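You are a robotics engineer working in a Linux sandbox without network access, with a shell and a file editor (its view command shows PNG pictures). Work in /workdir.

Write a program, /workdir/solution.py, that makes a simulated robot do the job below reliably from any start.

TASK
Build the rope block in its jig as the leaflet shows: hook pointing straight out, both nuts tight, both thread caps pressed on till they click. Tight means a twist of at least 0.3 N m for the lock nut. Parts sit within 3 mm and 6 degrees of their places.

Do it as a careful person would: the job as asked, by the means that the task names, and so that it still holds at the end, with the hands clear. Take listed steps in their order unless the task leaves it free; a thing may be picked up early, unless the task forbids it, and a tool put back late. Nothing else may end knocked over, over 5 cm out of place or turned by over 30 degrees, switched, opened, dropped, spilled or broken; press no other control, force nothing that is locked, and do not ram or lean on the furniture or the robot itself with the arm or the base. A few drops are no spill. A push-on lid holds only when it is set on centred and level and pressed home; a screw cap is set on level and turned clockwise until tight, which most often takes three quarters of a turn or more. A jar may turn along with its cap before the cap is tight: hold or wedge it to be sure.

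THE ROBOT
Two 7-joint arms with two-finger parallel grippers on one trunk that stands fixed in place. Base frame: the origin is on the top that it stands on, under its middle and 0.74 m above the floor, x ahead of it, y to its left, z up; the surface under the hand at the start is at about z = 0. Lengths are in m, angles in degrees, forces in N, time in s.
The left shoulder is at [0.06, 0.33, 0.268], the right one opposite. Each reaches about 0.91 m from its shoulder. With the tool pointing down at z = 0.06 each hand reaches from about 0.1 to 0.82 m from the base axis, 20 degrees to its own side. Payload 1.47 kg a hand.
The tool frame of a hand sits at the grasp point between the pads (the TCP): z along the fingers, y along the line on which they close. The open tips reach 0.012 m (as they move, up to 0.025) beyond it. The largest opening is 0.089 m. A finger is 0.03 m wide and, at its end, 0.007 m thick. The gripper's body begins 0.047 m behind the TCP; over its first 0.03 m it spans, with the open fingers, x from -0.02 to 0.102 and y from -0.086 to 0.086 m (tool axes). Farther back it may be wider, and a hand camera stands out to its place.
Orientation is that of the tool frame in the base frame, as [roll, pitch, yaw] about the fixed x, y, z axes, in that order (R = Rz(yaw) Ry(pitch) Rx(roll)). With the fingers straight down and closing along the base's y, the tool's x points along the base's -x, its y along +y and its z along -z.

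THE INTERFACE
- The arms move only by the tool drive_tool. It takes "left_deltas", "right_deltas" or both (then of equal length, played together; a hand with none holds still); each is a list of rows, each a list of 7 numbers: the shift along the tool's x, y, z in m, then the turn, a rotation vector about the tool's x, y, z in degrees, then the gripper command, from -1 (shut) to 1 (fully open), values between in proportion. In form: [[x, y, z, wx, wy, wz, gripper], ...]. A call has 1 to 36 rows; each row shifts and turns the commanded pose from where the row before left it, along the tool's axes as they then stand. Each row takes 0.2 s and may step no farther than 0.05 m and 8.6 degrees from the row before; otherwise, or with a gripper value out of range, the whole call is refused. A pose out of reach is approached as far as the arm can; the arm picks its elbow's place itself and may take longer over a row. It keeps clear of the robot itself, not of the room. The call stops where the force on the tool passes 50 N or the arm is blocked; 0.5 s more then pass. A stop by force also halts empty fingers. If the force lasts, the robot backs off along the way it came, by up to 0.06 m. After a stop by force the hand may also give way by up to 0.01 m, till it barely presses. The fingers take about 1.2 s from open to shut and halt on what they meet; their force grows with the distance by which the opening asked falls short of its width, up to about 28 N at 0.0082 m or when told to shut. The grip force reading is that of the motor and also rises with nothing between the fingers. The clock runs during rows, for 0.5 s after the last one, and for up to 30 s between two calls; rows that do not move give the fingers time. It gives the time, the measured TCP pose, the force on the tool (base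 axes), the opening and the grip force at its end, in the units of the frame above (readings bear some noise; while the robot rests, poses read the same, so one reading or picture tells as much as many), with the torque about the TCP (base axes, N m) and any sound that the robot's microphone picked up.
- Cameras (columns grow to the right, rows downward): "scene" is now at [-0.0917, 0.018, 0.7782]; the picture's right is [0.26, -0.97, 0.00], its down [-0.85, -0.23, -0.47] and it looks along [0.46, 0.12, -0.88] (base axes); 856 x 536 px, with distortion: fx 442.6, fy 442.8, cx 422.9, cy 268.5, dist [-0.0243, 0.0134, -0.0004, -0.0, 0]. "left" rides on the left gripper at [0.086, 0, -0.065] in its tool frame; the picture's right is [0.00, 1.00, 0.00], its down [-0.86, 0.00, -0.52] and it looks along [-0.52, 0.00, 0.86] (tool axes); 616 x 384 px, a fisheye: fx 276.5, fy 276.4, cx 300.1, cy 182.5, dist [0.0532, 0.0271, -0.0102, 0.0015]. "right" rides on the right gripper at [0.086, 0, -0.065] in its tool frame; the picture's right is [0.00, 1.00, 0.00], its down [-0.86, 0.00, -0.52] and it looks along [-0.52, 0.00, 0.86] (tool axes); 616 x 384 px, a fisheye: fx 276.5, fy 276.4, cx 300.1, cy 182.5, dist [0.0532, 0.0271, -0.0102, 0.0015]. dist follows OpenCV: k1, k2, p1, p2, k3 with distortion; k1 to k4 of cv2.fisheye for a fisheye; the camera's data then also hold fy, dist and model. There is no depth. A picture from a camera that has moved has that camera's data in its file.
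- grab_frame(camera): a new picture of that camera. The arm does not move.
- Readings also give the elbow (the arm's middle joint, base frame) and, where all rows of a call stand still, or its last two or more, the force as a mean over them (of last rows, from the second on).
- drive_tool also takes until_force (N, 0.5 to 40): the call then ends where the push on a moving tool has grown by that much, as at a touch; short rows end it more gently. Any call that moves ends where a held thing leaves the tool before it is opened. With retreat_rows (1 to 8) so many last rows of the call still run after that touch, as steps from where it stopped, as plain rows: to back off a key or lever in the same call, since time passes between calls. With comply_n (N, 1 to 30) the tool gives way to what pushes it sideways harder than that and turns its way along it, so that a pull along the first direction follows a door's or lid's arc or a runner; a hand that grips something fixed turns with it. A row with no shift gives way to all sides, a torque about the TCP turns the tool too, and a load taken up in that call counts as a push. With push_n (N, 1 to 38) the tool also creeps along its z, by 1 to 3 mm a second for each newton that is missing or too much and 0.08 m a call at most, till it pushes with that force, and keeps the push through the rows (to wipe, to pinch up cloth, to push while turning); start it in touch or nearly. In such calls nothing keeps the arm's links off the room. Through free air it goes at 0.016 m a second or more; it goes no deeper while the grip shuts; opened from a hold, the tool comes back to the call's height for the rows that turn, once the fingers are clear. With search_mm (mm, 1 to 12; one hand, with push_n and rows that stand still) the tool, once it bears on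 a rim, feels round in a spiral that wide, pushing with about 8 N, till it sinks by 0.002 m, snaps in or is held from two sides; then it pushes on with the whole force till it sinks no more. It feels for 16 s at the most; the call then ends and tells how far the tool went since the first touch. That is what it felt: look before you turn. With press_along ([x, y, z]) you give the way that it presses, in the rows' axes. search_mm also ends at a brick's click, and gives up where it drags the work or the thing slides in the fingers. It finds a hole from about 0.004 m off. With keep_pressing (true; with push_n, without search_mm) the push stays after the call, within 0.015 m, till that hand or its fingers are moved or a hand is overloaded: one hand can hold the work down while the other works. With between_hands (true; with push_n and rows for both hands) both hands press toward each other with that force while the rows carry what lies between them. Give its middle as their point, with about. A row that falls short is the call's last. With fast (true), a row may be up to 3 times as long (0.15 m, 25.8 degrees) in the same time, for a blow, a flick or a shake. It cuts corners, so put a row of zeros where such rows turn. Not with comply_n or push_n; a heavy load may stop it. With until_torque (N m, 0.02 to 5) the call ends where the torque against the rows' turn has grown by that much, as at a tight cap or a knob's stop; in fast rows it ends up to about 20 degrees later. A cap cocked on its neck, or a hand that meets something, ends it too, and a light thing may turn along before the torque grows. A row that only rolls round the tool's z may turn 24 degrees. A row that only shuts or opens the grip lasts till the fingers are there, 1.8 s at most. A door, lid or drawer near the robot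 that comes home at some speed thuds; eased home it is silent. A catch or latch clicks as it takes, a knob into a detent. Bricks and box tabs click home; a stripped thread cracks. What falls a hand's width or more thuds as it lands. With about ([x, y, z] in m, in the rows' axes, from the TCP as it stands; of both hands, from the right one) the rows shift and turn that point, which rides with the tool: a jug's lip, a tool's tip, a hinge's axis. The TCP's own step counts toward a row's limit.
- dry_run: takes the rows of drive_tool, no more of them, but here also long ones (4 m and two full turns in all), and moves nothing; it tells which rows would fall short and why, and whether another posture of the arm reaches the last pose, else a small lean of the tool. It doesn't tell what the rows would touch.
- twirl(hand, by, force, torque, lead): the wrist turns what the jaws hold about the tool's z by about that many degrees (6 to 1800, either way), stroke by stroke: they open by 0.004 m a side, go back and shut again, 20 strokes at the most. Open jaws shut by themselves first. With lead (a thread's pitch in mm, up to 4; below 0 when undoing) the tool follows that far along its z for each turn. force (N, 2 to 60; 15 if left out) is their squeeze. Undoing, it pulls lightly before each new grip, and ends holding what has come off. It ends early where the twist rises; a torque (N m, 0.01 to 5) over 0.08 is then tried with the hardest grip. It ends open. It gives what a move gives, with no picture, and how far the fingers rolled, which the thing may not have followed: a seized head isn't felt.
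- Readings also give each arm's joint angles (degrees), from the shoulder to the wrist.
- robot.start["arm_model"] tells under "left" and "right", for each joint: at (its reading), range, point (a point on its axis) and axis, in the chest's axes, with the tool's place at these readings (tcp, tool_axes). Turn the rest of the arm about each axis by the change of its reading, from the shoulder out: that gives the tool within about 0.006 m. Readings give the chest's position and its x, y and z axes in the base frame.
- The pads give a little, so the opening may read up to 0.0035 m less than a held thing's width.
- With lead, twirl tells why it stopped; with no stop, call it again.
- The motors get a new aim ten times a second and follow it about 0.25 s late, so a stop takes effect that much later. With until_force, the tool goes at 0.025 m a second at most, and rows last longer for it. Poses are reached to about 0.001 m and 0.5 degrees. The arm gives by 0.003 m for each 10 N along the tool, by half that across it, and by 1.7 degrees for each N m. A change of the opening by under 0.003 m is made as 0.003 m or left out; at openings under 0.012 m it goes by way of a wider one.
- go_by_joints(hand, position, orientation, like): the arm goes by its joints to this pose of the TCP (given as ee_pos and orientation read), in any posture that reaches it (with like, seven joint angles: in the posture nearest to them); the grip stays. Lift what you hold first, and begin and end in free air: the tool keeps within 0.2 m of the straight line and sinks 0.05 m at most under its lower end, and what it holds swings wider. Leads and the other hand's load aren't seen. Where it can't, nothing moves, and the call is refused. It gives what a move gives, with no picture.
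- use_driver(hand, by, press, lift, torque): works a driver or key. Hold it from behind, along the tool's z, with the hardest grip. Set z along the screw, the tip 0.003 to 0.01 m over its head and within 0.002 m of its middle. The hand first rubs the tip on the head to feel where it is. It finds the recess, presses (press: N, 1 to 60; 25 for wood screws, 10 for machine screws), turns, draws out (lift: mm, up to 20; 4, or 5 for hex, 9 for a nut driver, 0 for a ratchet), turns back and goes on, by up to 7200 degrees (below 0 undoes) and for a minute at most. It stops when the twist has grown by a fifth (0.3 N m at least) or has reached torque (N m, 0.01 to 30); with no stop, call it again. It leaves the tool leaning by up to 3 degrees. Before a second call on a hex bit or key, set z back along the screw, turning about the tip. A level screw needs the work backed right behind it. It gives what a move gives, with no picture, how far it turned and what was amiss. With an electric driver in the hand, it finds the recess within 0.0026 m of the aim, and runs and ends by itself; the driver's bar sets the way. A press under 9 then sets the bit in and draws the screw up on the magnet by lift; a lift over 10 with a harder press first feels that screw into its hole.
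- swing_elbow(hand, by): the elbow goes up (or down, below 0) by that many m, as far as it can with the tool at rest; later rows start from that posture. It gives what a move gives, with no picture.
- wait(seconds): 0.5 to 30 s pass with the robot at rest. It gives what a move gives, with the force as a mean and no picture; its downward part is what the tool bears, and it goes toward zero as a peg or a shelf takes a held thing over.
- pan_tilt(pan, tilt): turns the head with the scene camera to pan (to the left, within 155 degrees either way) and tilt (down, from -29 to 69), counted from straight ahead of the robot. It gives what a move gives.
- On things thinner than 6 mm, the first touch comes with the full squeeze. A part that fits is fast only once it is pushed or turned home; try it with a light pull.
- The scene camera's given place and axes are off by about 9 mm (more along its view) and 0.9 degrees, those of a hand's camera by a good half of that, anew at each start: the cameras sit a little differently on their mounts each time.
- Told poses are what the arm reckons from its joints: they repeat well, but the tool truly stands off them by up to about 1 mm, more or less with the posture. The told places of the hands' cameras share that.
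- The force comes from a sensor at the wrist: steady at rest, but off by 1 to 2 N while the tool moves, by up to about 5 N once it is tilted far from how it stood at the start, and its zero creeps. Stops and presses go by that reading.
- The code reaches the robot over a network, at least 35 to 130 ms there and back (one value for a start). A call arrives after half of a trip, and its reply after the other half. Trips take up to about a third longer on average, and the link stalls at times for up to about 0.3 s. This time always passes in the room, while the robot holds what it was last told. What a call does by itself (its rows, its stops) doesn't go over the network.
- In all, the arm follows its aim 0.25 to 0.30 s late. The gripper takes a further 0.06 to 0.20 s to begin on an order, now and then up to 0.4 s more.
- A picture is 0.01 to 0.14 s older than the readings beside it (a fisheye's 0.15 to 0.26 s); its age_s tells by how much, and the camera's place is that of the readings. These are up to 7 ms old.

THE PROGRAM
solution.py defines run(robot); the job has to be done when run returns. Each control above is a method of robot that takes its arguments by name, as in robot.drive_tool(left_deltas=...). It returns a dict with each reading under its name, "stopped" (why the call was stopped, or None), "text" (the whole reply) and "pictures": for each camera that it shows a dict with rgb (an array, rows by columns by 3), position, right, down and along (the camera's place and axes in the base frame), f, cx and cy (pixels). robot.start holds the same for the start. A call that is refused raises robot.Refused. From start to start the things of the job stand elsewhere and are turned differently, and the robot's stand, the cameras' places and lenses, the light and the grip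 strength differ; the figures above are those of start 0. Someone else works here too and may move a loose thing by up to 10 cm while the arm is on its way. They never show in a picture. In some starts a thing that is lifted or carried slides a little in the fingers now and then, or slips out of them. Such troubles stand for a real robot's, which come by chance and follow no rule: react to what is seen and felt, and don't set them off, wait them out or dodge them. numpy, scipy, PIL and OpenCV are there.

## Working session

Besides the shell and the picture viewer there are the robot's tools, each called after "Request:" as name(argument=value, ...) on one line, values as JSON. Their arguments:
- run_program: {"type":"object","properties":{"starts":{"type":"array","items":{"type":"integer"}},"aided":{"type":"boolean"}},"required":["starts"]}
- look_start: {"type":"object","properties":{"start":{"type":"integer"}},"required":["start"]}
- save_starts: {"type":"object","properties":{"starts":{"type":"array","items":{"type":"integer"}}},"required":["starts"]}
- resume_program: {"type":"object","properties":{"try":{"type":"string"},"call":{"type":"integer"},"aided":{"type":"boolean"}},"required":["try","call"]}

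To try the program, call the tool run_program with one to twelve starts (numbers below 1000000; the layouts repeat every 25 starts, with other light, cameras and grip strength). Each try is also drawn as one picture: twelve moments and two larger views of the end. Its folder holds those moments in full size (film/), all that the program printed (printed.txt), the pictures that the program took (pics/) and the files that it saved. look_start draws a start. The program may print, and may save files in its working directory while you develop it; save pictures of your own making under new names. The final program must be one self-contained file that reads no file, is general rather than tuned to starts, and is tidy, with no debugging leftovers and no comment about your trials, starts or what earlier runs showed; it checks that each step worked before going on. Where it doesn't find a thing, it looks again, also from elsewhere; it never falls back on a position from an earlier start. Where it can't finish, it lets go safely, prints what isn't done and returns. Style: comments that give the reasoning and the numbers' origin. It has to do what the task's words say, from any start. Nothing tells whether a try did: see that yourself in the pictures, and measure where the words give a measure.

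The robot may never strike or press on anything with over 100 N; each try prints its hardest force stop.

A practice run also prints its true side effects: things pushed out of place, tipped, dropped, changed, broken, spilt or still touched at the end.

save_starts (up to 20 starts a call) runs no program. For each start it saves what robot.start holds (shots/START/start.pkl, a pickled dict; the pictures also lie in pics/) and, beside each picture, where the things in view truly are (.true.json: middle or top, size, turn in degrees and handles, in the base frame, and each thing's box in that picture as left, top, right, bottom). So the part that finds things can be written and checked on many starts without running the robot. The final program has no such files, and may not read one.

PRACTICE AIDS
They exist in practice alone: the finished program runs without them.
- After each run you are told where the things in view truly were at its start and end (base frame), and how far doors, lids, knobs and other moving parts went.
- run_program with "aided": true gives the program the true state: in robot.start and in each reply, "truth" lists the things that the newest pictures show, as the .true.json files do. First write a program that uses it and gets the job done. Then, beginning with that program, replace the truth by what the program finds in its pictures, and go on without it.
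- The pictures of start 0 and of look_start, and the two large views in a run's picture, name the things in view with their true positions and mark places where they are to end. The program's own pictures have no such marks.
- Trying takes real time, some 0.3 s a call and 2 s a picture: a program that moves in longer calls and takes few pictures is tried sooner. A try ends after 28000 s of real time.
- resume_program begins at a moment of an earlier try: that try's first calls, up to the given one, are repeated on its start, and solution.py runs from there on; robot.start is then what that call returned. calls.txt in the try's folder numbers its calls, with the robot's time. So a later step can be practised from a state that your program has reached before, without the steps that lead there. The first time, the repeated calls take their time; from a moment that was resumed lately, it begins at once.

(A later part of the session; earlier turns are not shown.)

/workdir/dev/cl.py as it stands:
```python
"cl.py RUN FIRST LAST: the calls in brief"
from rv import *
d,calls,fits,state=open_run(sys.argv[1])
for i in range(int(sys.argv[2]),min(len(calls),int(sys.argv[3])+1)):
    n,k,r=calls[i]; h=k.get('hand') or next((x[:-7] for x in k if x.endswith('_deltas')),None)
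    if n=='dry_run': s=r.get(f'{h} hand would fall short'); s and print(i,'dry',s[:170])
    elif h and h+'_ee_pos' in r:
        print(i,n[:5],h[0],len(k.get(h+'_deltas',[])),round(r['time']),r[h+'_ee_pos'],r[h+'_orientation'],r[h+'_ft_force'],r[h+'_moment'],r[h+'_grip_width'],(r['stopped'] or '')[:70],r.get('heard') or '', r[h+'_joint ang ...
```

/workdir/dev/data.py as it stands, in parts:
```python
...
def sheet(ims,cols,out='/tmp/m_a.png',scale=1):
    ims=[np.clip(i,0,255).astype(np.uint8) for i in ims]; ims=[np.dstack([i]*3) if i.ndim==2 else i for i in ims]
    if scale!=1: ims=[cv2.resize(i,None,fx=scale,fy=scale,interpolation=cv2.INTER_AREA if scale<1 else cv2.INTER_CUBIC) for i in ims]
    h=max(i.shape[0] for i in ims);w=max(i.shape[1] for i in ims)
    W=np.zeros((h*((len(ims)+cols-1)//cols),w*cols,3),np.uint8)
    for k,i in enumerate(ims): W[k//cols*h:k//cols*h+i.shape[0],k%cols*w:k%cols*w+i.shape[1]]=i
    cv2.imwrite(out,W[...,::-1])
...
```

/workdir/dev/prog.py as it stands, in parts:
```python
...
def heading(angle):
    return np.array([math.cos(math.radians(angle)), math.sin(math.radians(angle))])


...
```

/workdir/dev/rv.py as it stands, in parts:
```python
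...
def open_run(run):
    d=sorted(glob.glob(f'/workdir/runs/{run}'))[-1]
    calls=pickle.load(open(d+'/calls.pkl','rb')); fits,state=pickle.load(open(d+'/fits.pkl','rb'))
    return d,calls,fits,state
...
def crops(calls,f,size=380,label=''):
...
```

```bash
cd /workdir/dev && python3 - <<'E'
from rv import *
d,calls,fits,state=open_run('034_start516')
for i in (619,635,641,642,643,645,647,649,651,656,657,660,663,664):
    n,k,r=calls[i]
    if 'right_ee_pos' in r: print(i,n,r['right_orientation'],r['right_joint angles'],r['right_elbow'],r['left_ee_pos'],r['left_elbow'])
print(calls[658][2]['text'][:900]); print(calls[664][2]['text'][:500])
print(calls[0][2]['arm_model']['right']['range'])
E
```

```text
635 drive_tool [-179.5, -0.2, -3.1] [24.4, 52.5, 29.9, 63.2, 155.2, -69.7, -124.2] [0.2858, -0.1991, 0.41] [0.3602, 0.33, 0.3499] [-0.0621, 0.33, 0.5389]
641 drive_tool [-179.8, 0.1, -3.4] [24.1, 52.0, 32.7, 58.6, 154.1, -75.7, -124.1] [0.2838, -0.199, 0.414] [0.3602, 0.33, 0.3499] [-0.0621, 0.33, 0.5389]
642 drive_tool [-179.8, 0.1, -3.4] [23.4, 53.6, 32.6, 62.7, 152.9, -70.6, -122.8] [0.289, -0.2002, 0.4061] [0.3602, 0.33, 0.3499] [-0.0621, 0.33, 0.5389]
643 twirl [179.6, 0.5, 176.9] [18.4, 55.5, 43.6, 65.7, 143.0, -71.2, 63.0] [0.298, -0.212, 0.403] [0.3602, 0.33, 0.3499] [-0.0621, 0.33, 0.5389]
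645 twirl [179.0, -0.5, 176.5] [15.5, 58.1, 50.2, 65.8, 138.1, -73.1, 65.6] [0.3059, -0.2199, 0.3941] [0.3602, 0.33, 0.3499] [-0.0621, 0.33, 0.5389]
647 twirl [-179.3, -0.1, 176.7] [16.7, 59.6, 50.7, 64.1, 135.9, -75.0, 66.4] [0.3059, -0.2139, 0.388] [0.3602, 0.33, 0.3499] [-0.0621, 0.33, 0.5389]
649 drive_tool [180.0, 0.1, 176.7] [16.0, 59.0, 51.0, 65.3, 136.0, -74.1, 66.5] [0.3069, -0.217, 0.3909] [0.3602, 0.33, 0.3499] [-0.0621, 0.33, 0.5389]
651 drive_tool [179.9, 0.1, 61.8] [25.8, 53.0, 27.3, 63.0, 156.8, -69.0, 170.0] [0.2849, -0.194, 0.407] [0.3602, 0.33, 0.3499] [-0.0621, 0.33, 0.5389]
656 drive_tool [179.9, -0.2, 46.8] [33.6, 50.8, 10.0, 62.7, 171.5, -66.9, 176.5] [0.2711, -0.178, 0.4127] [0.3602, 0.33, 0.3499] [-0.0621, 0.33, 0.5389]
657 drive_tool [-179.9, 0.0, 45.7] [34.5, 51.0, 8.0, 62.2, 173.4, -67.2, 176.5] [0.271, -0.1759, 0.412] [0.3601, 0.33, 0.3499] [-0.0621, 0.33, 0.5389]
660 drive_tool [-179.5, 0.0, 45.3] [34.3, 51.2, 8.0, 61.8, 173.8, -67.5, 176.4] [0.2711, -0.1771, 0.4109] [0.3602, 0.33, 0.3499] [-0.0621, 0.33, 0.5389]
663 drive_tool [-178.8, 0.1, 45.3] [33.6, 51.5, 8.4, 61.4, 174.2, -67.8, 175.8] [0.2739, -0.1789, 0.4102] [0.3602, 0.33, 0.3499] [-0.0621, 0.33, 0.5389]
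664 drive_tool [-178.7, 0.1, 45.3] [33.6, 51.6, 8.5, 61.3, 174.2, -67.8, 175.7] [0.274, -0.1792, 0.4089] [0.3602, 0.33, 0.3499] [-0.0621, 0.33, 0.5389]
time: 1283.2
left_ee_pos: [0.3601, 0.33, 0.3499]
left_orientation: [-179.8, 0.0, 0.0]
left_ft_force: [-0.1, -0.5, 0.3]
left_moment: [0.09, -0.05, -0.01]
left_grip_width: 0.0888
left_gripper_force: 0.0
left_joint angles: [0.0, -34.4, 0.1, 127.8, -0.1, 86.6, 0.1]
left_elbow: [-0.0621, 0.33, 0.5389]
right_ee_pos: [0.4759, -0.0016, 0.1033]
right_orientation: [-179.9, 0.0, 45.6]
right_ft_force: [-3.5, 0.4, 0.0]
right_moment: [-0.06, 0.03, -0.01]
right_grip_width: 0.0172
right_gripper_force: 27.9
right_joint angles: [34.5, 51.0, 8.0, 62.1, 173.4, -67.2, 176.5]
right_elbow: [0.2699, -0.1761, 0.4119]
right hand out of reach, approached as far as the arm can: row 1 (row 1: joint 5, 7 at its end (1 is at the shoulder); short by 0.001 m and 3.0 degrees)
right joints allow a turn about the tool's z of: [0.0, -360.0]
chest position: [-0.0001, 0.0001, 0.268]
chest axes: [[1.0, 0.0, 0.0], [0.0, 1.0, 0.
time: 1288.2
left_ee_pos: [0.3602, 0.33, 0.3499]
left_orientation: [-179.8, 0.0, 0.0]
left_ft_force: [-0.1, -0.5, 0.2]
left_moment: [0.1, -0.04, -0.01]
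left_grip_width: 0.0888
left_gripper_force: 0.1
left_joint angles: [0.0, -34.4, 0.1, 127.8, -0.1, 86.6, 0.1]
left_elbow: [-0.0621, 0.33, 0.5389]
right_ee_pos: [0.4774, -0.003, 0.1037]
right_orientation: [-178.7, 0.1, 45.3]
right_ft_force: [-8.4, 3.3, 0.0]
right_moment: [0.11, 0.15, 0.07]
right_grip_width: 0.0168
right_gripper_force: 27.4
right_jo
[[-175.0, 175.0], [-116.0, 118.0], [-175.0, 175.0], [-3.0, 181.0], [-175.0, 175.0], [-95.0, 178.0], [-175.0, 175.0]]
```

```bash
cd /workdir/dev && sed -n '/lock nut on the hook pin/,$p' ../runs/034_start516/log.txt | cut -c1-140 | head -16; python3 - <<'E'
from rv import *
d,calls,fits,state=open_run('034_start516')
for i in range(state[11]['call']-1,624):
    n,k,r=calls[i]; h=k.get('hand') or next((x[:-7] for x in k if x.endswith('_deltas')),None)
    if h and h+'_ee_pos' in r and n!='dry_run': print(i,n[:5],h[0],r[h+'_ee_pos'],r[h+'_orientation'],r[h+'_joint angles'],np.round(k.get('like',[])).tolist() or '')
E
```

```text
[584 1026s] ===== lock nut on the hook pin at 75 mm
[584 1026s] choose lock nut [0.162 0.254] left-1 [13, -37, 3, 7, 10]
[589 1039s] !! lock nut on the hook pin at 75 mm: the left arm cannot get there
[589 1039s] choose lock nut [0.162 0.254] left-1 [13, -36, 3, 6, 28]
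[593 1051s] !! lock nut on the hook pin at 75 mm: the left arm cannot get there
[593 1051s] choose lock nut [0.162 0.254] left-1 [13, -37, 3, 7, 0]
[597 1062s] !! lock nut on the hook pin at 75 mm: the left arm cannot get there
[597 1062s] choose lock nut [0.162 0.254] right [59, 79, 3, 71, -40]
[604 1078s]    fit measure [-0.34 -1.2 ] -30.6 q 1.0
[607 1082s] lower 0.0 F[0.0, -0.4, -0.6] M[0.12, 0.07, -0.01]
[608 1084s] grip 16.8
[609 1085s] spare_place [0.14 0.09 0.  ]
[612 1091s] lower 0.1 F[0.1, 0.6, 0.7] M[-0.1, 0.02, -0.02]
[615 1096s] choose lock nut [0.14 0.09] right [43, 79, 3, 0, 0]
[619 1099s]    fit measure [-0.82  0.81] 0.1 q 1.0
[622 1103s] lower 0.4 F[0.1, 0.2, 0.4] M[-0.02, 0.02, 0.0]
583 drive r [0.4306, -0.0009, 0.1038] [180.0, 0.1, -60.4] [36.0, 14.3, 5.8, 120.9, -1.9, 44.8, 103.4] 
584 drive r [0.4306, -0.0006, 0.1504] [-179.9, 0.1, -60.4] [35.8, 9.9, 6.1, 118.2, -1.2, 51.7, 102.9] 
585 drive r [0.4303, -0.0006, 0.3507] [-179.9, 0.1, -60.4] [35.1, 3.5, 6.8, 92.7, -0.3, 83.7, 102.3] 
586 go_by r [0.3597, -0.3301, 0.3499] [-179.9, -0.1, 0.2] [0.1, -34.5, -0.2, 127.9, 0.0, 86.6, -0.2] [0.0, -25.0, 0.0, 135.0, 0.0, 70.0, -0.0]
587 go_by l [0.44, 0.1543, 0.3502] [179.8, 0.1, -18.0] [24.1, -11.5, 0.6, 109.1, 0.3, 82.5, 6.6] [25.0, -25.0, 0.0, 135.0, 0.0, 70.0, 7.0]
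588 go_by l [0.4404, 0.1525, 0.3501] [180.0, -0.1, -18.4] [-115.0, -33.7, 108.2, 72.5, -148.0, -94.7, 161.2] [-35.0, -12.0, 45.0, 104.0, -165.0, -85.0, 167.0]
590 go_by l [0.4406, 0.1529, 0.3503] [-179.9, -0.1, -18.2] [21.0, -11.4, 3.5, 109.0, 0.6, 82.3, 6.2] [25.0, -25.0, 0.0, 135.0, 0.0, 70.0, 7.0]
591 go_by l [0.4407, 0.1529, 0.3502] [-179.9, -0.1, -18.7] [21.0, -11.3, 3.5, 108.9, 0.6, 82.4, 5.7] [25.0, -25.0, 0.0, 135.0, 0.0, 70.0, 6.0]
592 go_by l [0.4408, 0.1527, 0.3504] [-180.0, 0.0, -18.7] [-115.5, -33.8, 108.6, 72.1, -148.0, -95.0, 160.8] [-35.0, -12.0, 45.0, 104.0, -165.0, -85.0, 166.0]
594 go_by l [0.4403, 0.1522, 0.3505] [-179.8, 0.0, -18.6] [21.7, -11.3, 3.1, 108.8, 0.4, 82.5, 6.1] [25.0, -25.0, 0.0, 135.0, 0.0, 70.0, 6.0]
595 go_by l [0.4404, 0.1524, 0.3503] [-179.7, 0.0, -18.5] [21.7, -11.2, 3.1, 108.8, 0.4, 82.5, 6.1] [25.0, -25.0, 0.0, 135.0, 0.0, 70.0, 7.0]
596 go_by l [0.4405, 0.1523, 0.3501] [-179.8, -0.1, -18.2] [-115.2, -33.6, 108.6, 72.4, -148.3, -94.7, 161.6] [-35.0, -12.0, 45.0, 104.0, -165.0, -85.0, 167.0]
598 go_by l [0.4405, 0.1523, 0.3499] [-179.8, 0.0, -18.5] [23.1, -11.3, 1.8, 108.9, 0.2, 82.3, 6.3] [25.0, -25.0, 0.0, 135.0, 0.0, 70.0, 7.0]
599 go_by l [0.3595, 0.33, 0.3497] [-179.9, -0.1, 0.1] [-0.1, -34.6, 0.1, 127.9, -0.1, 86.6, 0.1] [-0.0, -25.0, 0.0, 135.0, 0.0, 70.0, 0.0]
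600 go_by r [0.1506, 0.1418, 0.3497] [-179.8, -39.9, 149.8] [78.6, -4.9, -16.5, 110.4, 39.8, 76.5, -98.2] [79.0, -25.0, 0.0, 135.0, 0.0, 70.0, -71.0]
602 drive r [0.1717, 0.2487, 0.1046] [180.0, -39.9, 149.8] [79.3, 30.7, -14.6, 103.1, 58.8, 58.7, -120.5] 
606 drive r [0.1746, 0.23, 0.0478] [179.9, -39.9, 119.5] [84.1, 27.5, -11.4, 119.4, 87.4, 31.8, -121.8] 
607 drive r [0.1671, 0.2435, 0.0296] [179.9, -39.9, 119.5] [84.1, 31.5, -10.0, 116.2, 89.8, 30.8, -123.2] 
608 drive r [0.1672, 0.2434, 0.0295] [179.9, -39.9, 119.5] [84.1, 31.5, -10.1, 116.2, 89.9, 30.8, -123.2] 
609 drive r [0.1827, 0.215, 0.0679] [179.9, -39.9, 119.5] [83.0, 23.0, -11.8, 122.6, 83.8, 32.3, -119.8] 
611 drive r [0.1381, 0.0798, 0.0746] [-180.0, -39.8, 79.3] [116.0, 3.3, -35.4, 144.5, 175.1, 7.0, -172.9] 
612 drive r [0.1384, 0.0799, 0.0296] [179.9, -39.8, 79.3] [135.6, 16.7, -50.2, 146.1, 162.4, 17.4, -149.5] 
613 drive r [0.1384, 0.0799, 0.0295] [179.9, -39.8, 79.4] [135.6, 16.8, -50.2, 146.1, 162.4, 17.4, -149.5] 
614 drive r [0.1403, 0.0788, 0.1045] [-179.9, -39.7, 79.8] [81.4, -1.8, -1.6, 143.3, 174.8, 1.2, -174.9] 
615 drive r [0.1402, 0.0789, 0.1044] [-179.9, -39.7, 79.8] [81.6, -1.8, -1.8, 143.3, 174.8, 1.2, -174.9] 
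617 drive r [0.1404, 0.0909, 0.1026] [-179.9, -0.2, 79.2] [51.1, 33.6, 40.0, 101.0, 154.3, -54.6, -157.6] 
621 drive r [0.14, 0.091, 0.0511] [-179.9, -0.2, 79.2] [49.5, 40.3, 43.5, 103.6, 144.8, -50.3, -149.7] 
622 drive r [0.1398, 0.0916, 0.0278] [-179.9, -0.3, 79.2] [50.8, 42.6, 42.0, 104.1, 142.5, -47.9, -147.8] 
623 drive r [0.1397, 0.0915, 0.0279] [-179.9, -0.3, 79.2] [50.8, 42.6, 42.0, 104.1, 142.5, -47.9, -147.8] 
```

```bash
cd /workdir/dev && python3 - <<'E'
from rv import *
ims=[]
for run,cs in (('034_start507',(377,402,437)),('034_start506',(591,)),('034_start516',(310,352)),('034_start502',(278,))):
    d,calls,fits,state=open_run(run)
    for c in cs:
        F=[f for f in fits if f['calls'][-1]==c and f['who'] in('measure','measure_held')]
        f=min(F,key=lambda f:abs(f['q']-.52)); ims+=crops(calls,f,300,run[-3:]+' ')
        print(run,c,[(t['name'][:9],t['centre'],t['tilt']) for t in calls[c][2]['truth'] if t.get('tilt',0)>3])
sheet(ims,4)
E
sed -n '/thread cap on the hook/,$p' ../runs/034_start506/log.txt | cut -c1-120 | head -24; sed -n '/sheave on the main pin at 12/,/===== divi/p;/sheave on the main pin at 32/,/===== hook/p' ../runs/034_start502/log.txt | cut -c1-120 | grep -v "lower\|pins\|feel"; grep -B3 "70 mm" ../runs/034_start50[28]/log.txt | grep lower | cut -c1-140
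```

```text
034_start507 377 [('black spa', [0.353, -0.24, 0.01], 90)]
034_start507 402 [('black spa', [0.139, 0.065, 0.01], 90)]
034_start507 437 [('black spa', [0.14, 0.066, 0.01], 90)]
034_start506 591 []
034_start516 310 [('divider p', [0.436, 0.06, 0.01], 16)]
034_start516 352 [('divider p', [0.444, 0.073, 0.007], 13)]
034_start502 278 []
[584 1186s] ===== thread cap on the hook pin at 88 mm
[584 1186s] choose thread cap [0.402 0.063] left [43, -38, 3, -7, 0]
[591 1198s]    fit measure [-5.97  1.09] 0.0 q 0.47
[594 1203s] lower -0.4 F[0.5, 0.2, 0.5] M[-0.03, 0.09, 0.01]
[595 1205s] grip 18.0
[604 1213s]    fit measure_held [ 3.86 -3.36] -0.0 q 0.61
[604 1213s] spare_place [ 0.17 -0.06  0.  ]
[607 1219s] lower 0.1 F[0.5, 0.1, 0.6] M[-0.01, 0.08, 0.01]
[609 1222s] choose thread cap [ 0.17 -0.06] right [29, 68, 3, -7, 0]
[616 1235s]    fit measure [-7.63  7.78] -0.0 q 1.0
[619 1240s] lower 0.6 F[-0.3, 0.5, 0.9] M[-0.07, -0.02, 0.02]
[620 1242s] grip 17.5
[629 1251s]    fit measure_held [-1.98 -4.86] 0.0 q 0.59
[629 1251s] spare_place [ 0.41 -0.09  0.  ]
[632 1257s] lower 0.5 F[-0.4, 0.5, 0.8] M[-0.08, -0.04, 0.02]
[634 1260s] choose thread cap [ 0.41 -0.09] right [42, 34, 3, 0, 0]
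[638 1264s]    fit measure [1.81 4.32] 0.0 q 1.0
[641 1269s] lower 0.4 F[-0.3, 0.5, 1.0] M[-0.07, -0.02, 0.02]
[642 1270s] grip 17.5
[651 1278s]    fit measure_held [0.11 0.29] 0.0 q 0.76
[651 1278s]    fit measure_pins [-0.41  0.11] 0.0 q 0.8
[654 1284s] lower 0.6 F[0.3, 0.4, 0.9] M[-0.03, -0.02, 0.02]
[659 1289s] seated thread cap on the hook pin at 88 mm True
[660 1292s] grip 0.0
[132 194s] ===== sheave on the main pin at 12 mm
[132 194s] choose sheave [ 0.644 -0.199] right [60, 13, 2, 2, 0]
[138 203s]    fit measure [-0.67 -0.93] 0.0 q 0.94
[143 210s] !! sheave on the main pin at 12 mm: the fingers missed the sheave, ending 70 mm apart
[144 211s] choose sheave [ 0.643 -0.2  ] right [60, 13, 2, 17, 0]
[148 214s]    fit measure [ 4.63 -3.09] 0.0 q 0.06
[148 214s]    fit measure [ 0.3  -0.81] 0.0 q 0.98
[148 214s] choose sheave [ 0.701 -0.221] right [65, 10, 2, 5, 0]
[152 218s]    fit measure [ 0.2  -0.05] -0.0 q 0.82
[156 224s] grip 56.2
[165 232s]    fit measure_held [-0.31 -0.33] 0.0 q 0.57
[174 254s] seated sheave on the main pin at 12 mm True
[174 254s] ===== divider plate on the main pin at 28 mm
[235 352s] ===== sheave on the main pin at 32 mm
[235 352s] choose sheave [ 0.827 -0.218] right [78, 8, 3, 7, -20]
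[241 363s]    fit measure [ 0.99 -0.27] -0.0 q 0.78
[245 368s] grip 55.4
[246 370s] spare_place [ 0.47 -0.24  0.  ]
[251 380s] choose sheave [ 0.47 -0.24] right [42, 12, 2, 0, 0]
[255 384s]    fit measure [-0.54  2.58] 0.0 q 0.89
[260 390s] !! sheave on the main pin at 32 mm: the fingers missed the sheave, ending 70 mm apart
[261 392s] choose sheave [ 0.47  -0.237] right [42, 13, 2, 0, 0]
[265 395s]    fit measure [0.24 0.19] -0.0 q 0.87
[269 402s] grip 55.4
[278 411s]    fit measure_held [-0.4  -0.53] 0.0 q 0.49
[287 432s] seated sheave on the main pin at 32 mm True
[287 432s] ===== hook on the hook pin at 32 mm
../runs/034_start502/log.txt-[141 208s] lower 8.7 F[-1.4, -0.6, 2.2] M[0.03, -0.08, -0.03]
../runs/034_start502/log.txt-[258 388s] lower 6.4 F[-0.2, 0.0, 0.2] M[0.04, 0.01, -0.01]
../runs/034_start508/log.txt-[363 567s] lower 9.4 F[0.5, 0.1, 4.2] M[0.02, 0.22, -0.01]
```

View /tmp/m_a.png

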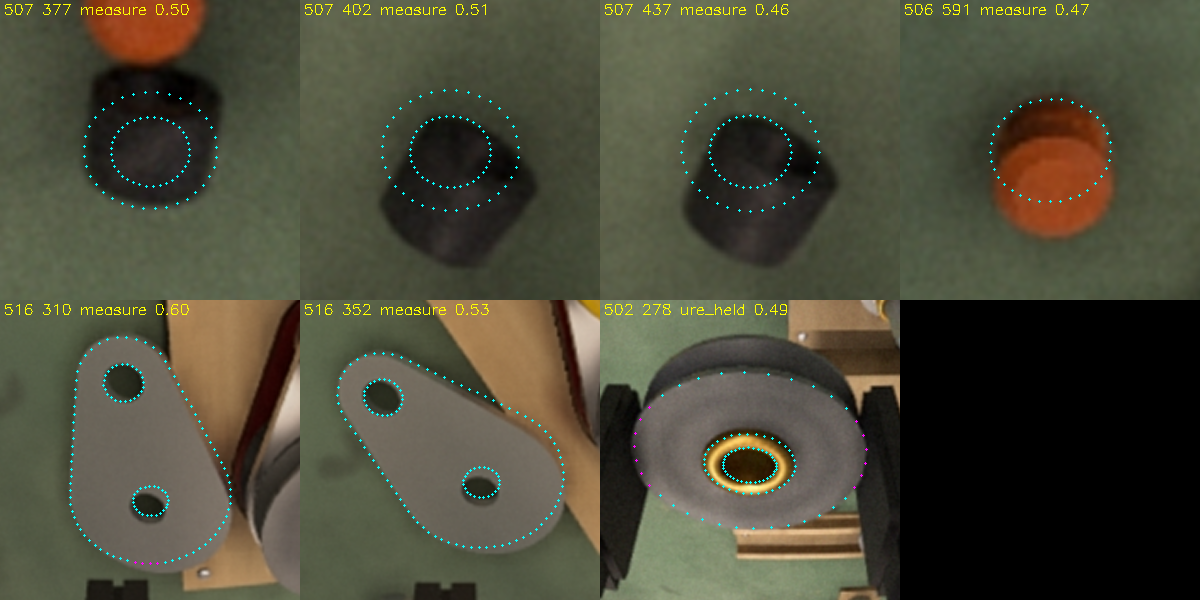

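```bash
cd /workdir/dev && cat > t41.py <<'E'
"all close looks at loose parts with truth -> cases.pkl"
from rv import *
import collections
NM={'rope sheave':SHEAVE,'divider plate':DIVIDER,'black spacer':SPACER,'top cheek plate':TOP_PLATE,'brass hook bush':BUSH,'lifting hook':HOOK,'lock nut':NUT,'thread cap':CAP}
R=collections.defaultdict(list)
for d in sorted(glob.glob('/workdir/runs/03[04]_start*')):
    d,calls,fits,state=open_run(d.split('/')[-1])
    for f in fits:
        if f['who']!='measure': continue
        T=[t for t in calls[f['calls'][0]][2]['truth'] if t['name'] in NM]
        def hole(t): k=NM[t['name']]; return np.array(t['centre'][:2])-({DIVIDER:.016,TOP_PLATE:.016,HOOK:.034}.get(k,0))*heading(t['yaw'])
        if not T: continue
        t=min(T,key=lambda t:math.dist(hole(t),f['start'][0][:2])); e0=math.dist(hole(t),f['start'][0][:2]); e=math.dist(hole(t),f['pose'][0][:2])
        if e0<.02 and len(f['px'][0])==len(NM[t['name']].edges(np.array([.1,0,.2]))[0]): R[t['name']].append((f['q'],e*1e3,e0*1e3,t['tilt'],d[-3:],f['calls'][0]))
for n,v in R.items():
    g=sorted(x[0] for x in v if x[1]<3 and x[3]<5); b=sorted((x for x in v if not(x[1]<3 and x[3]<5)),reverse=True)
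    print(n,len(g),'good q',np.round(g[:8],2),'start err max',np.round(sorted(x[2] for x in v if x[3]<5)[-5:]),'\n    bad',[(round(x[0],2),round(x[1]),round(x[2]),x[3]) for x in b[:7]])
E
python3 t41.py; python3 cl.py 034_start502 256 259
```

```text
black spacer 54 good q [0.71 0.86 0.89 0.9  0.92 0.92 0.92 0.93] start err max [4. 4. 4. 7. 9.] 
    bad [(0.54, 9, 1, 90), (0.53, 9, 2, 90), (0.53, 9, 2, 90), (0.53, 9, 8, 90), (0.51, 10, 5, 90), (0.51, 9, 6, 90), (0.51, 8, 2, 90)]
rope sheave 76 good q [0.71 0.73 0.75 0.77 0.78 0.79 0.79 0.8 ] start err max [2. 2. 2. 2. 2.] 
    bad [(0.0, 8, 1, 0)]
thread cap 52 good q [0.97 0.97 0.97 1.   1.   1.   1.   1.  ] start err max [11. 12. 12. 13. 14.] 
    bad [(0.94, 13, 12, 0), (0.94, 11, 13, 0), (0.73, 8, 0, 0), (0.69, 12, 14, 0), (0.67, 9, 0, 0), (0.47, 6, 12, 0)]
divider plate 55 good q [0.97 0.98 0.98 0.98 0.98 0.98 0.98 0.98] start err max [3. 3. 3. 4. 7.] 
    bad [(0.6, 2, 8, 16), (0.59, 2, 8, 14), (0.54, 1, 5, 11), (0.53, 1, 5, 13)]
brass hook bush 23 good q [0.92 0.93 0.94 0.94 0.94 0.97 0.97 1.  ] start err max [1. 1. 1. 1. 2.] 
    bad []
lifting hook 23 good q [0.83 0.96 0.97 0.98 0.98 0.98 0.98 0.98] start err max [2. 2. 2. 2. 2.] 
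    bad []
top cheek plate 16 good q [0.96 0.98 0.98 0.99 0.99 0.99 1.   1.  ] start err max [1. 1. 2. 2. 3.] 
    bad []
lock nut 78 good q [0.98 0.98 1.   1.   1.   1.   1.   1.  ] start err max [2. 2. 2. 2. 2.] 
    bad [(0.0, 10, 1, 0)]
257 drive r 5 386 [0.4685, -0.2369, 0.0474] [179.9, -0.1, 12.2] [-0.3, -0.2, -0.3] [0.03, -0.05, 0.01] 0.0706   
258 drive r 6 388 [0.4694, -0.237, 0.0304] [179.8, -0.1, 12.2] [-0.2, 0.0, 0.2] [0.04, 0.01, -0.01] 0.0706 stopped in row 6 (right hand): the force on the tool changed by as muc  
259 drive r 2 389 [0.4685, -0.237, 0.0302] [179.9, -0.2, 12.2] [0.2, 0.0, 0.1] [0.04, -0.01, 0.0] 0.0706   
```

```bash
cd /workdir && wc -l src/*.py && cat src/a_head.py src/b_view.py src/c_hand.py
```

```text
   80 src/a_head.py
  159 src/b_view.py
  212 src/c_hand.py
  171 src/d_parts.py
  200 src/e_find.py
  205 src/f_bench.py
  163 src/g_move.py
  644 src/h_job.py
 1834 total
import contextlib
import copy
import functools
import itertools
import math
from dataclasses import dataclass

import cv2
import numpy as np
from scipy.ndimage import map_coordinates
from scipy.optimize import least_squares
from scipy.spatial.transform import Rotation


class Trouble(Exception):
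    """A step did not work out; the message says what was seen or felt."""


class Stuck(Exception):
    """The job cannot be finished, and another try would not help."""


# --------------------------------------------------------------------------
# Frames. A pose is a pair (place, axes) of a 3-vector and a 3 x 3 matrix.
# --------------------------------------------------------------------------

UP = np.array([0.0, 0.0, 1.0])


def wrap(angle, period=360.0):
    return (angle + period / 2) % period - period / 2


def heading(angle):
    return np.array([math.cos(math.radians(angle)), math.sin(math.radians(angle))])


def bearing(vector):
    return math.degrees(math.atan2(vector[1], vector[0]))


def turn(axis, angle):
    return Rotation.from_euler(axis, angle, degrees=True).as_matrix()


def flat_pose(xy, z, yaw=0.0):
    return np.array([xy[0], xy[1], z], float), turn("z", yaw)


def compose(a, b):
    return a[0] + a[1] @ b[0], a[1] @ b[1]


def invert(pose):
    return -pose[1].T @ pose[0], pose[1].T


def apply(pose, points):
    return np.asarray(points, float) @ pose[1].T + pose[0]


def raised(pose, height):
    return pose[0] + height * UP, pose[1]


def backed(pose, distance):
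    return pose[0] - distance * pose[1][:, 2], pose[1]


def tool_axes(yaw, lean=0.0):
    """Fingers down, the hand camera looking toward `yaw`.

    A positive lean swings the fingers that way too, which lowers the camera's side.
    """
    return turn("z", yaw) @ turn("y", -lean) @ np.diag([-1.0, 1.0, -1.0])


def yaw_and_lean(axes):
    yaw = bearing(axes[:, 1]) - 90.0
    return yaw, math.degrees(math.atan2(axes[:2, 2] @ heading(yaw), -axes[2, 2]))


# --------------------------------------------------------------------------
# Pictures
# --------------------------------------------------------------------------

def finger_boxes(opening):
    """Both fingers as boxes in the tool's frame (low corner, high corner).

    Seen by the hand's own camera, a finger is 8 mm thick for its last 17 mm and 12 mm
    up to 42 mm; above that its links flare out to the body.
    """
    tip, inner = tip_reach(opening), opening / 2
    boxes = []
    for low, high, thickness in ((0, 0.017, 0.008), (0.017, 0.042, 0.012),
                                 (0.042, 0.054, 0.024), (0.054, 0.072, 0.042)):
        outer = min(inner + thickness, 0.086)
        boxes.append(((-0.0155, inner, tip - high), (0.0155, outer, tip - low)))
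        boxes.append(((-0.0155, -outer, tip - high), (0.0155, -inner, tip - low)))
    return boxes


def box_points(low, high, spacing):
    """Points on the surface of a box, about `spacing` apart."""
    axes = [np.linspace(a, b, max(2, math.ceil((b - a) / spacing) + 1)) for a, b in zip(low, high)]
    grid = np.stack(np.meshgrid(*axes), -1).reshape(-1, 3)
    return grid[(np.isclose(grid, low) | np.isclose(grid, high)).any(1)]


def sample(image, pixels):
    """The image's values at pixels given as (..., 2); beyond the border, the border's."""
    at = pixels.reshape(len(pixels), -1, 2).astype(np.float32)
    values = cv2.remap(image, at, None, cv2.INTER_LINEAR, borderMode=cv2.BORDER_REPLICATE)
    return values.reshape(pixels.shape[:-1] + image.shape[2:])


class View:
    """One fisheye picture of a hand camera with the tool's pose at that moment."""

    def __init__(self, hand, picture):
        self.hand, self.tool, self.opening = hand, hand.pose(), hand.reading("grip_width")
        self.focal = np.array([picture["f"], picture["fy"]], float)
        self.middle = np.array([picture["cx"], picture["cy"]], float)
        self.distortion = np.array(picture["dist"], float)
        self.rgb = cv2.GaussianBlur(picture["rgb"].astype(np.float32), (0, 0), 0.7)
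        self.tone = self.against_table()

    def camera(self, mount=None):
        return compose(self.tool, mount or self.hand.mount)

    def project(self, points, mount=None):
        """Pixels (column, row) of points in the base frame; the model is that of cv2.fisheye."""
        q = apply(invert(self.camera(mount)), points)
        radius = np.maximum(np.hypot(q[..., 0], q[..., 1]), 1e-9)
        angle = np.minimum(np.arctan2(radius, q[..., 2]), 1.4)      # the lens ends before 80 degrees
        bent = angle * np.polyval([*self.distortion[::-1], 1.0], angle ** 2)
        return q[..., :2] * (bent / radius)[..., None] * self.focal + self.middle

    def against_table(self):
        """The picture divided by the table's colour around each place.

        Exposure, colour cast and shading differ from camera to camera; this way the green
        table reads (1, 1, 1) everywhere and every part has a fixed colour.
        """
        rgb = self.rgb + 4.0                                       # keeps black pixels finite
        red, blue = np.log(rgb[..., 0] / rgb[..., 1]), np.log(rgb[..., 2] / rgb[..., 1])
        # Only the ground in front of the robot is sampled, since the wall is greenish too.
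        ground = np.stack(np.meshgrid(np.arange(0, 0.75, 0.005), np.arange(-0.4, 0.45, 0.005), [0.0]), -1)
        column, row = np.round(self.project(ground.reshape(-1, 3))).astype(int).T
        seen = (row >= 0) & (row < rgb.shape[0]) & (column >= 0) & (column < rgb.shape[1])
        a, b = red[row[seen], column[seen]], blue[row[seen], column[seen]]
        green = (a + b < -0.18) & (a < 0.12) & (b > -0.6)
        if green.sum() > 150:
            self.hand.table_hue = np.median(a[green]), np.median(b[green])
        a, b = self.hand.table_hue
        table = (np.hypot(red - a, blue - b) < 0.07) & (rgb[..., 1] > 45)
        small = [cv2.resize(image.astype(np.float32), None, fx=0.125, fy=0.125, interpolation=cv2.INTER_AREA)
                 for image in (table * rgb[..., 1], table)]
        overall = small[0].sum() / small[1].sum() if table.any() else 125.0
        light, weight = (cv2.GaussianBlur(image, (0, 0), 3) for image in small)
        level = cv2.resize((light + 0.01 * overall) / (weight + 0.01), rgb.shape[1::-1])
        return rgb / (level[..., None] * np.exp([a, 0.0, b]).astype(np.float32))

    def unhidden(self, solids=(), margin=3):
        """Mask of the pixels that neither the fingers nor the given convex point sets cover."""
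        mask = np.zeros(self.rgb.shape[:2], np.uint8)
        fingers = [apply(self.tool, box_points(*box, 0.015)) for box in finger_boxes(self.opening)]
        for points in [*fingers, *solids]:
            points = points[apply(invert(self.camera()), points)[:, 2] > 0]      # those before the lens
            if len(points):
                cv2.fillConvexPoly(mask, cv2.convexHull(np.round(self.project(points)).astype(np.int32)), 1)
        mask = cv2.dilate(mask, np.ones((2 * margin + 1,) * 2, np.uint8))
        mask[:3], mask[-40:], mask[:, :25], mask[:, -25:] = 1, 1, 1, 1   # the rim, and the hand's body
        return (1 - mask).astype(np.float32)

    def trace(self, pose, points, tangents, mount=None):
        """Pixels and unit normals of edge points that are given in a shape's frame."""
        pixels = self.project(apply(pose, points), mount)
        along = self.project(apply(pose, points + 1e-4 * tangents), mount) - pixels
        return pixels, along[:, ::-1] * [1, -1] / (np.linalg.norm(along, axis=1)[:, None] + 1e-12)

    def slope(self, pixels, normals):
        """How fast the colour changes across an edge, in grey levels a pixel."""
        return sample(self.rgb, pixels + 0.5 * normals) - sample(self.rgb, pixels - 0.5 * normals)

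    def edges_near(self, pixels, normals, window):
        """Offset along each normal to the nearest strong colour edge, and that edge's strength."""
        steps = np.arange(-2.5 * window, 2.5 * window + 0.1, 0.25)
        along = normals[:, ::-1] * [1, -1]
        line = pixels[:, None] + normals[:, None] * steps[:, None]
        slope = sum(self.slope(line + k * along[:, None], normals[:, None]) for k in (-1, 0, 1))
        slope = np.linalg.norm(slope, axis=-1) / 3
        peak = np.zeros_like(slope, bool)
        peak[:, 1:-1] = (slope[:, 1:-1] >= slope[:, :-2]) & (slope[:, 1:-1] >= slope[:, 2:])
        merit = peak * np.sqrt(slope) * np.exp(-0.5 * (steps / window) ** 2)
        best = np.clip(merit.argmax(1), 2, len(steps) - 3)
        before, top, after = (slope[np.arange(len(best)), best + k] for k in (-2, 0, 2))
        fine = np.clip(0.25 * (after - before) / np.maximum(2 * top - before - after, 1e-6), -0.25, 0.25)
        return steps[best] + fine, top * peak.any(1)


def fit_edges(views, masks, outline, place, spread, windows=(4.0, 2.0, 1.2, 1.0)):
    """Fits a shape's edges to pictures.

    The unknowns x start at 0 and are expected within `spread`. `place(x)` gives the shape's
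    pose and the camera's mount (None for the known one); `outline(x, eye)` gives edge points
    and tangents in the shape's frame for a camera at `eye`. Returns x and the share of the
    edge points that found an edge within a pixel.
    """
    spread = np.array(spread, float)
    x = np.zeros(len(spread))
    for window in windows:
        marks = []
        pose, mount = place(x)
        for view, mask in zip(views, masks):
            eye = apply(invert(pose), view.camera(mount)[0])
            points, tangents = outline(x, eye)
            if not len(points):
                continue
            pixels, normals = view.trace(pose, points, tangents, mount)
            keep = sample(mask, pixels) > 0.5
            if keep.any():
                offset, strength = view.edges_near(pixels[keep], normals[keep], window)
                # Grain gives slopes up to about 3 grey levels a pixel; 12 is a clean edge.
                marks.append((view, eye, keep, pixels[keep] + offset[:, None] * normals[keep],
                              normals[keep], np.clip((strength - 3) / 9, 0, 1)))
        if not marks:
            return x, 0.0
        weights = np.concatenate([mark[-1] for mark in marks])

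        def misses(x):
            pose, mount = place(x)
            return np.concatenate([
                ((view.project(apply(pose, outline(x, eye)[0][keep]), mount) - found) * normals).sum(1)
                for view, eye, keep, found, normals, _ in marks])

        x = spread * least_squares(lambda u: np.r_[misses(u * spread) * weights, 0.5 * u], x / spread,
                                   loss="cauchy", f_scale=0.4 * window, max_nfev=15).x
    return x, float(np.mean((np.abs(misses(x)) < 1.0) & (weights > 0.15)))


# --------------------------------------------------------------------------
# One arm
# --------------------------------------------------------------------------

FULL_OPENING = 0.089
HIGH = 0.35          # clears the leaflet (0.265) even if a move by the joints sinks by 0.05


def tip_reach(opening):
    """How far the fingertips stand beyond the TCP; they swing on an arc (felt on the table)."""
    return float(np.interp(opening, [0.0, 0.022, 0.033, 0.045, 0.056, 0.067, 0.089],
                           [0.0252, 0.0254, 0.025, 0.024, 0.022, 0.0198, 0.0124]))


class Hand:
    """Moves one arm, keeps track of its commanded pose and takes its pictures."""

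    flip = 0        # see FlippedHand

    def __init__(self, robot, name):
        self.robot, self.name, self.plain = robot, name, self
        self.side = 1 if name == "left" else -1
        self.reply = robot.start
        self.shoulder = (np.array(robot.start["chest position"])
                         + np.array(robot.start["arm_model"][name]["point"][0]))
        self.aim = self.pose()
        self.opening = self.reading("grip_width")
        picture = robot.start["pictures"][name]
        axes = np.column_stack([picture[key] for key in ("right", "down", "along")])
        told = np.array(picture["position"], float), Rotation.from_matrix(axes).as_matrix()
        self.mount = compose(invert(self.aim), told)      # the camera in the tool's frame
        self.table_hue = (-0.15, -0.22)                   # log of red and of blue over green

    def reading(self, key):
        return self.reply[f"{self.name}_{key}"]

    def pose(self):
        return (np.array(self.reading("ee_pos"), float),
                Rotation.from_euler("xyz", self.reading("orientation"), degrees=True).as_matrix())

    def rows(self, poses):
        grip = float(np.clip(2 * self.opening / FULL_OPENING - 1, -1, 1))
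        rows, before = [], self.aim
        for pose in poses:
            shift, axes = compose(invert(before), pose)
            rows.append([*map(float, shift),
                         *map(float, Rotation.from_matrix(axes).as_rotvec(degrees=True)), grip])
            before = pose
        return rows

    def line(self, goal, start=None, step=0.03):
        """Poses along a straight way, none farther apart than one row may go."""
        place, axes = start or self.aim
        twist = Rotation.from_matrix(axes.T @ goal[1]).as_rotvec(degrees=True)
        count = max(1, math.ceil(np.linalg.norm(goal[0] - place) / step),
                    math.ceil(np.linalg.norm(twist) / 8))
        return [(place + (goal[0] - place) * u,
                 axes @ Rotation.from_rotvec(twist * u, degrees=True).as_matrix())
                for u in np.arange(1, count + 1) / count]

    def polar(self, pose):
        """Radius and azimuth about the shoulder, height, wrist roll and lean of a tool pose.

        The roll is 0 with the camera looking back at the shoulder; joint 7 follows it.
        """
        offset = pose[0][:2] - self.shoulder[:2]
        yaw, lean = yaw_and_lean(pose[1])
        return np.array([np.linalg.norm(offset), bearing(offset), pose[0][2],
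                         wrap(yaw - bearing(offset) - 180), lean])

    def from_polar(self, radius, azimuth, z, roll, lean):
        xy = self.shoulder[:2] + radius * heading(azimuth)
        return np.array([*xy, z]), tool_axes(roll + azimuth + 180, lean)

    def arc(self, goal, start=None):
        """Poses along an arc round the shoulder, which never winds joint 7 past its ends."""
        a, b = self.polar(start or self.aim), self.polar(goal)
        d = b - a
        length = math.hypot(d[0], max(a[0], b[0]) * math.radians(d[1]), d[2])
        count = max(1, math.ceil(length / 0.035), math.ceil(math.hypot(d[1] + d[3], d[4]) / 8))
        return [self.from_polar(*(a + d * u)) for u in np.arange(1, count) / count] + [goal]

    def arm(self, pose, swing=0.0):
        """Wrist and elbow for a tool pose, the elbow `swing` degrees aside; None if out of reach.

        The lengths are those of robot.start["arm_model"].
        """
        upper, fore, along = 0.2977, 0.3512, pose[1][:, 2]
        flange = pose[0] - 0.247 * along
        inward = np.cross(along, np.cross(self.shoulder - flange, along))
        wrist = flange + (-0.076 if self.flip else 0.076) * inward / np.linalg.norm(inward)
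        length = np.linalg.norm(wrist - self.shoulder)
        if not 0.136 < length < 0.637:            # the folded and the stretched elbow
            return None
        line = (wrist - self.shoulder) / length
        aside = np.cross(UP, line) / np.linalg.norm(line[:2])
        out = (upper ** 2 + length ** 2 - fore ** 2) / (2 * length)
        radius = math.sqrt(upper ** 2 - out ** 2)
        cos, sin = heading(swing + 22 * self.flip * self.side)      # a flipped arm's elbow stands aside
        return wrist, self.shoulder + out * line + radius * (cos * np.cross(line, aside) + sin * aside)

    def reaches(self, pose):
        """Whether the pose is in reach with joint 7 (175 degrees either way) well within its range."""
        return abs(self.polar(pose)[3]) <= 158 and self.arm(pose) is not None

    def posture(self, azimuth, roll):
        """Joint angles with the elbow straight above the arm; the right arm's mirror the left's."""
        return -self.side * azimuth, -25, 0, 135, 0, 70, self.side * roll

    def can_follow(self, poses):
        """Asks the robot, which also knows its joints' ranges and its own body."""
        some = [poses[i] for i in np.unique(np.linspace(0, len(poses) - 1, 36).round().astype(int))]
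        try:
            reply = self.robot.dry_run(**{f"{self.name}_deltas": self.rows(some)})
        except self.robot.Refused:
            return False
        return f"{self.name} hand would fall short" not in reply

    def follow(self, poses, rest=0, **options):
        """Drives through the poses. Returns why the robot stopped early, or None."""
        poses = list(poses) + [poses[-1]] * rest
        for first in range(0, len(poses), 36):
            part = poses[first:first + 36]
            self.reply = self.robot.drive_tool(**{f"{self.name}_deltas": self.rows(part)}, **options)
            before, self.aim = self.aim, part[-1]
            stopped = self.reply["stopped"]
            if stopped and "row's line" in stopped:       # a touch: the aim stays on the straight way
                way = self.aim[0] - before[0]
                share = (self.pose()[0] - before[0]) @ way / max(way @ way, 1e-12)
                self.aim = before[0] + share * way, self.aim[1]
            elif stopped or f"{self.name} hand out of reach" in self.reply["text"]:
                self.aim = self.pose()
            if stopped:
                return stopped
        return None

    def move(self, poses, rest=0):
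        """A move through free air, which has to arrive."""
        stopped = self.follow(poses, rest)
        if not stopped and 0.002 < math.dist(self.pose()[0], poses[-1][0]) < 0.01:
            self.aim = self.pose()          # pushing has shifted the robot's aim from the one kept here
            stopped = self.follow(self.line(poses[-1]), rest)
        if stopped or math.dist(self.pose()[0], poses[-1][0]) > 0.004:
            self.aim = self.pose()
            raise Trouble(f"the {self.name} arm did not arrive: {stopped or 'it fell short'}")

    def lift(self, z):
        if z > self.aim[0][2]:
            self.move(self.line(raised(self.aim, z - self.aim[0][2]), step=0.02))

    def lower(self, goal, force, step=0.004):
        """Goes down gently until the goal or a touch; returns the height still missing."""
        self.follow(self.line(goal, step=step), until_force=force)
        return self.pose()[0][2] - goal[0][2]

    def rub(self, poses, force):
        """Follows level poses while the robot keeps up a push downward."""
        level = [raised(pose, self.aim[0][2] - pose[0][2]) for pose in poses]
        self.follow(level, push_n=force, press_along=[float(v) for v in -self.aim[1][2]])
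        self.aim = raised(self.aim, self.pose()[0][2] - self.aim[0][2])

    def grip(self, opening):
        """Opens or shuts the fingers where they are; returns the opening that they reach."""
        self.opening = opening
        self.follow([self.aim], rest=1)
        return self.reading("grip_width")

    def unfold(self, goal):
        """Goes to a high pose by the joints, which brings the arm into its posture."""
        _, azimuth, _, roll, _ = self.polar(goal)
        try:
            self.reply = self.robot.go_by_joints(
                hand=self.name, position=[float(v) for v in goal[0]],
                orientation=[float(v) for v in Rotation.from_matrix(goal[1]).as_euler("xyz", degrees=True)],
                like=[float(v) for v in self.posture(azimuth, roll)])
        except self.robot.Refused:
            self.move(self.arc(goal))
            return
        self.aim = self.pose() if self.reply["stopped"] else goal
        if self.reply["stopped"]:
            raise Trouble(f"the {self.name} arm did not arrive: {self.reply['stopped']}")

    def twirl(self, by, lead):
        """Turns a nut clockwise, stroke by stroke; ends with the fingers open."""
        self.reply = self.robot.twirl(hand=self.name, by=by, lead=lead, torque=0.35, force=20)
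        self.aim, self.opening = self.pose(), self.reading("grip_width")

    def look(self):
        self.reply = self.robot.wait(seconds=0.5)         # a picture is up to 0.26 s old
        return View(self, self.robot.grab_frame(camera=self.name)["pictures"][self.name])


class FlippedHand(Hand):
    """The same arm with joint 5 turned over, one way or the other (`flip` is 1 or -1).

    The wrist then stands beyond the tool instead of before it. So the arm reaches parts at
    its own foot, for which the elbow could not fold far enough otherwise.
    """

    __slots__ = ("flip",)

    def __init__(self, hand, flip):
        self.__dict__, self.flip = hand.__dict__, flip        # all else is shared

    def reaches(self, pose):
        return self.flip * self.side * self.polar(pose)[3] >= -10 and super().reaches(pose)

    def posture(self, azimuth, roll):
        flip = self.flip
        return 60 * flip - self.side * azimuth, -12, -45 * flip, 104, 165 * flip, -85, self.side * roll - 160 * flip
```

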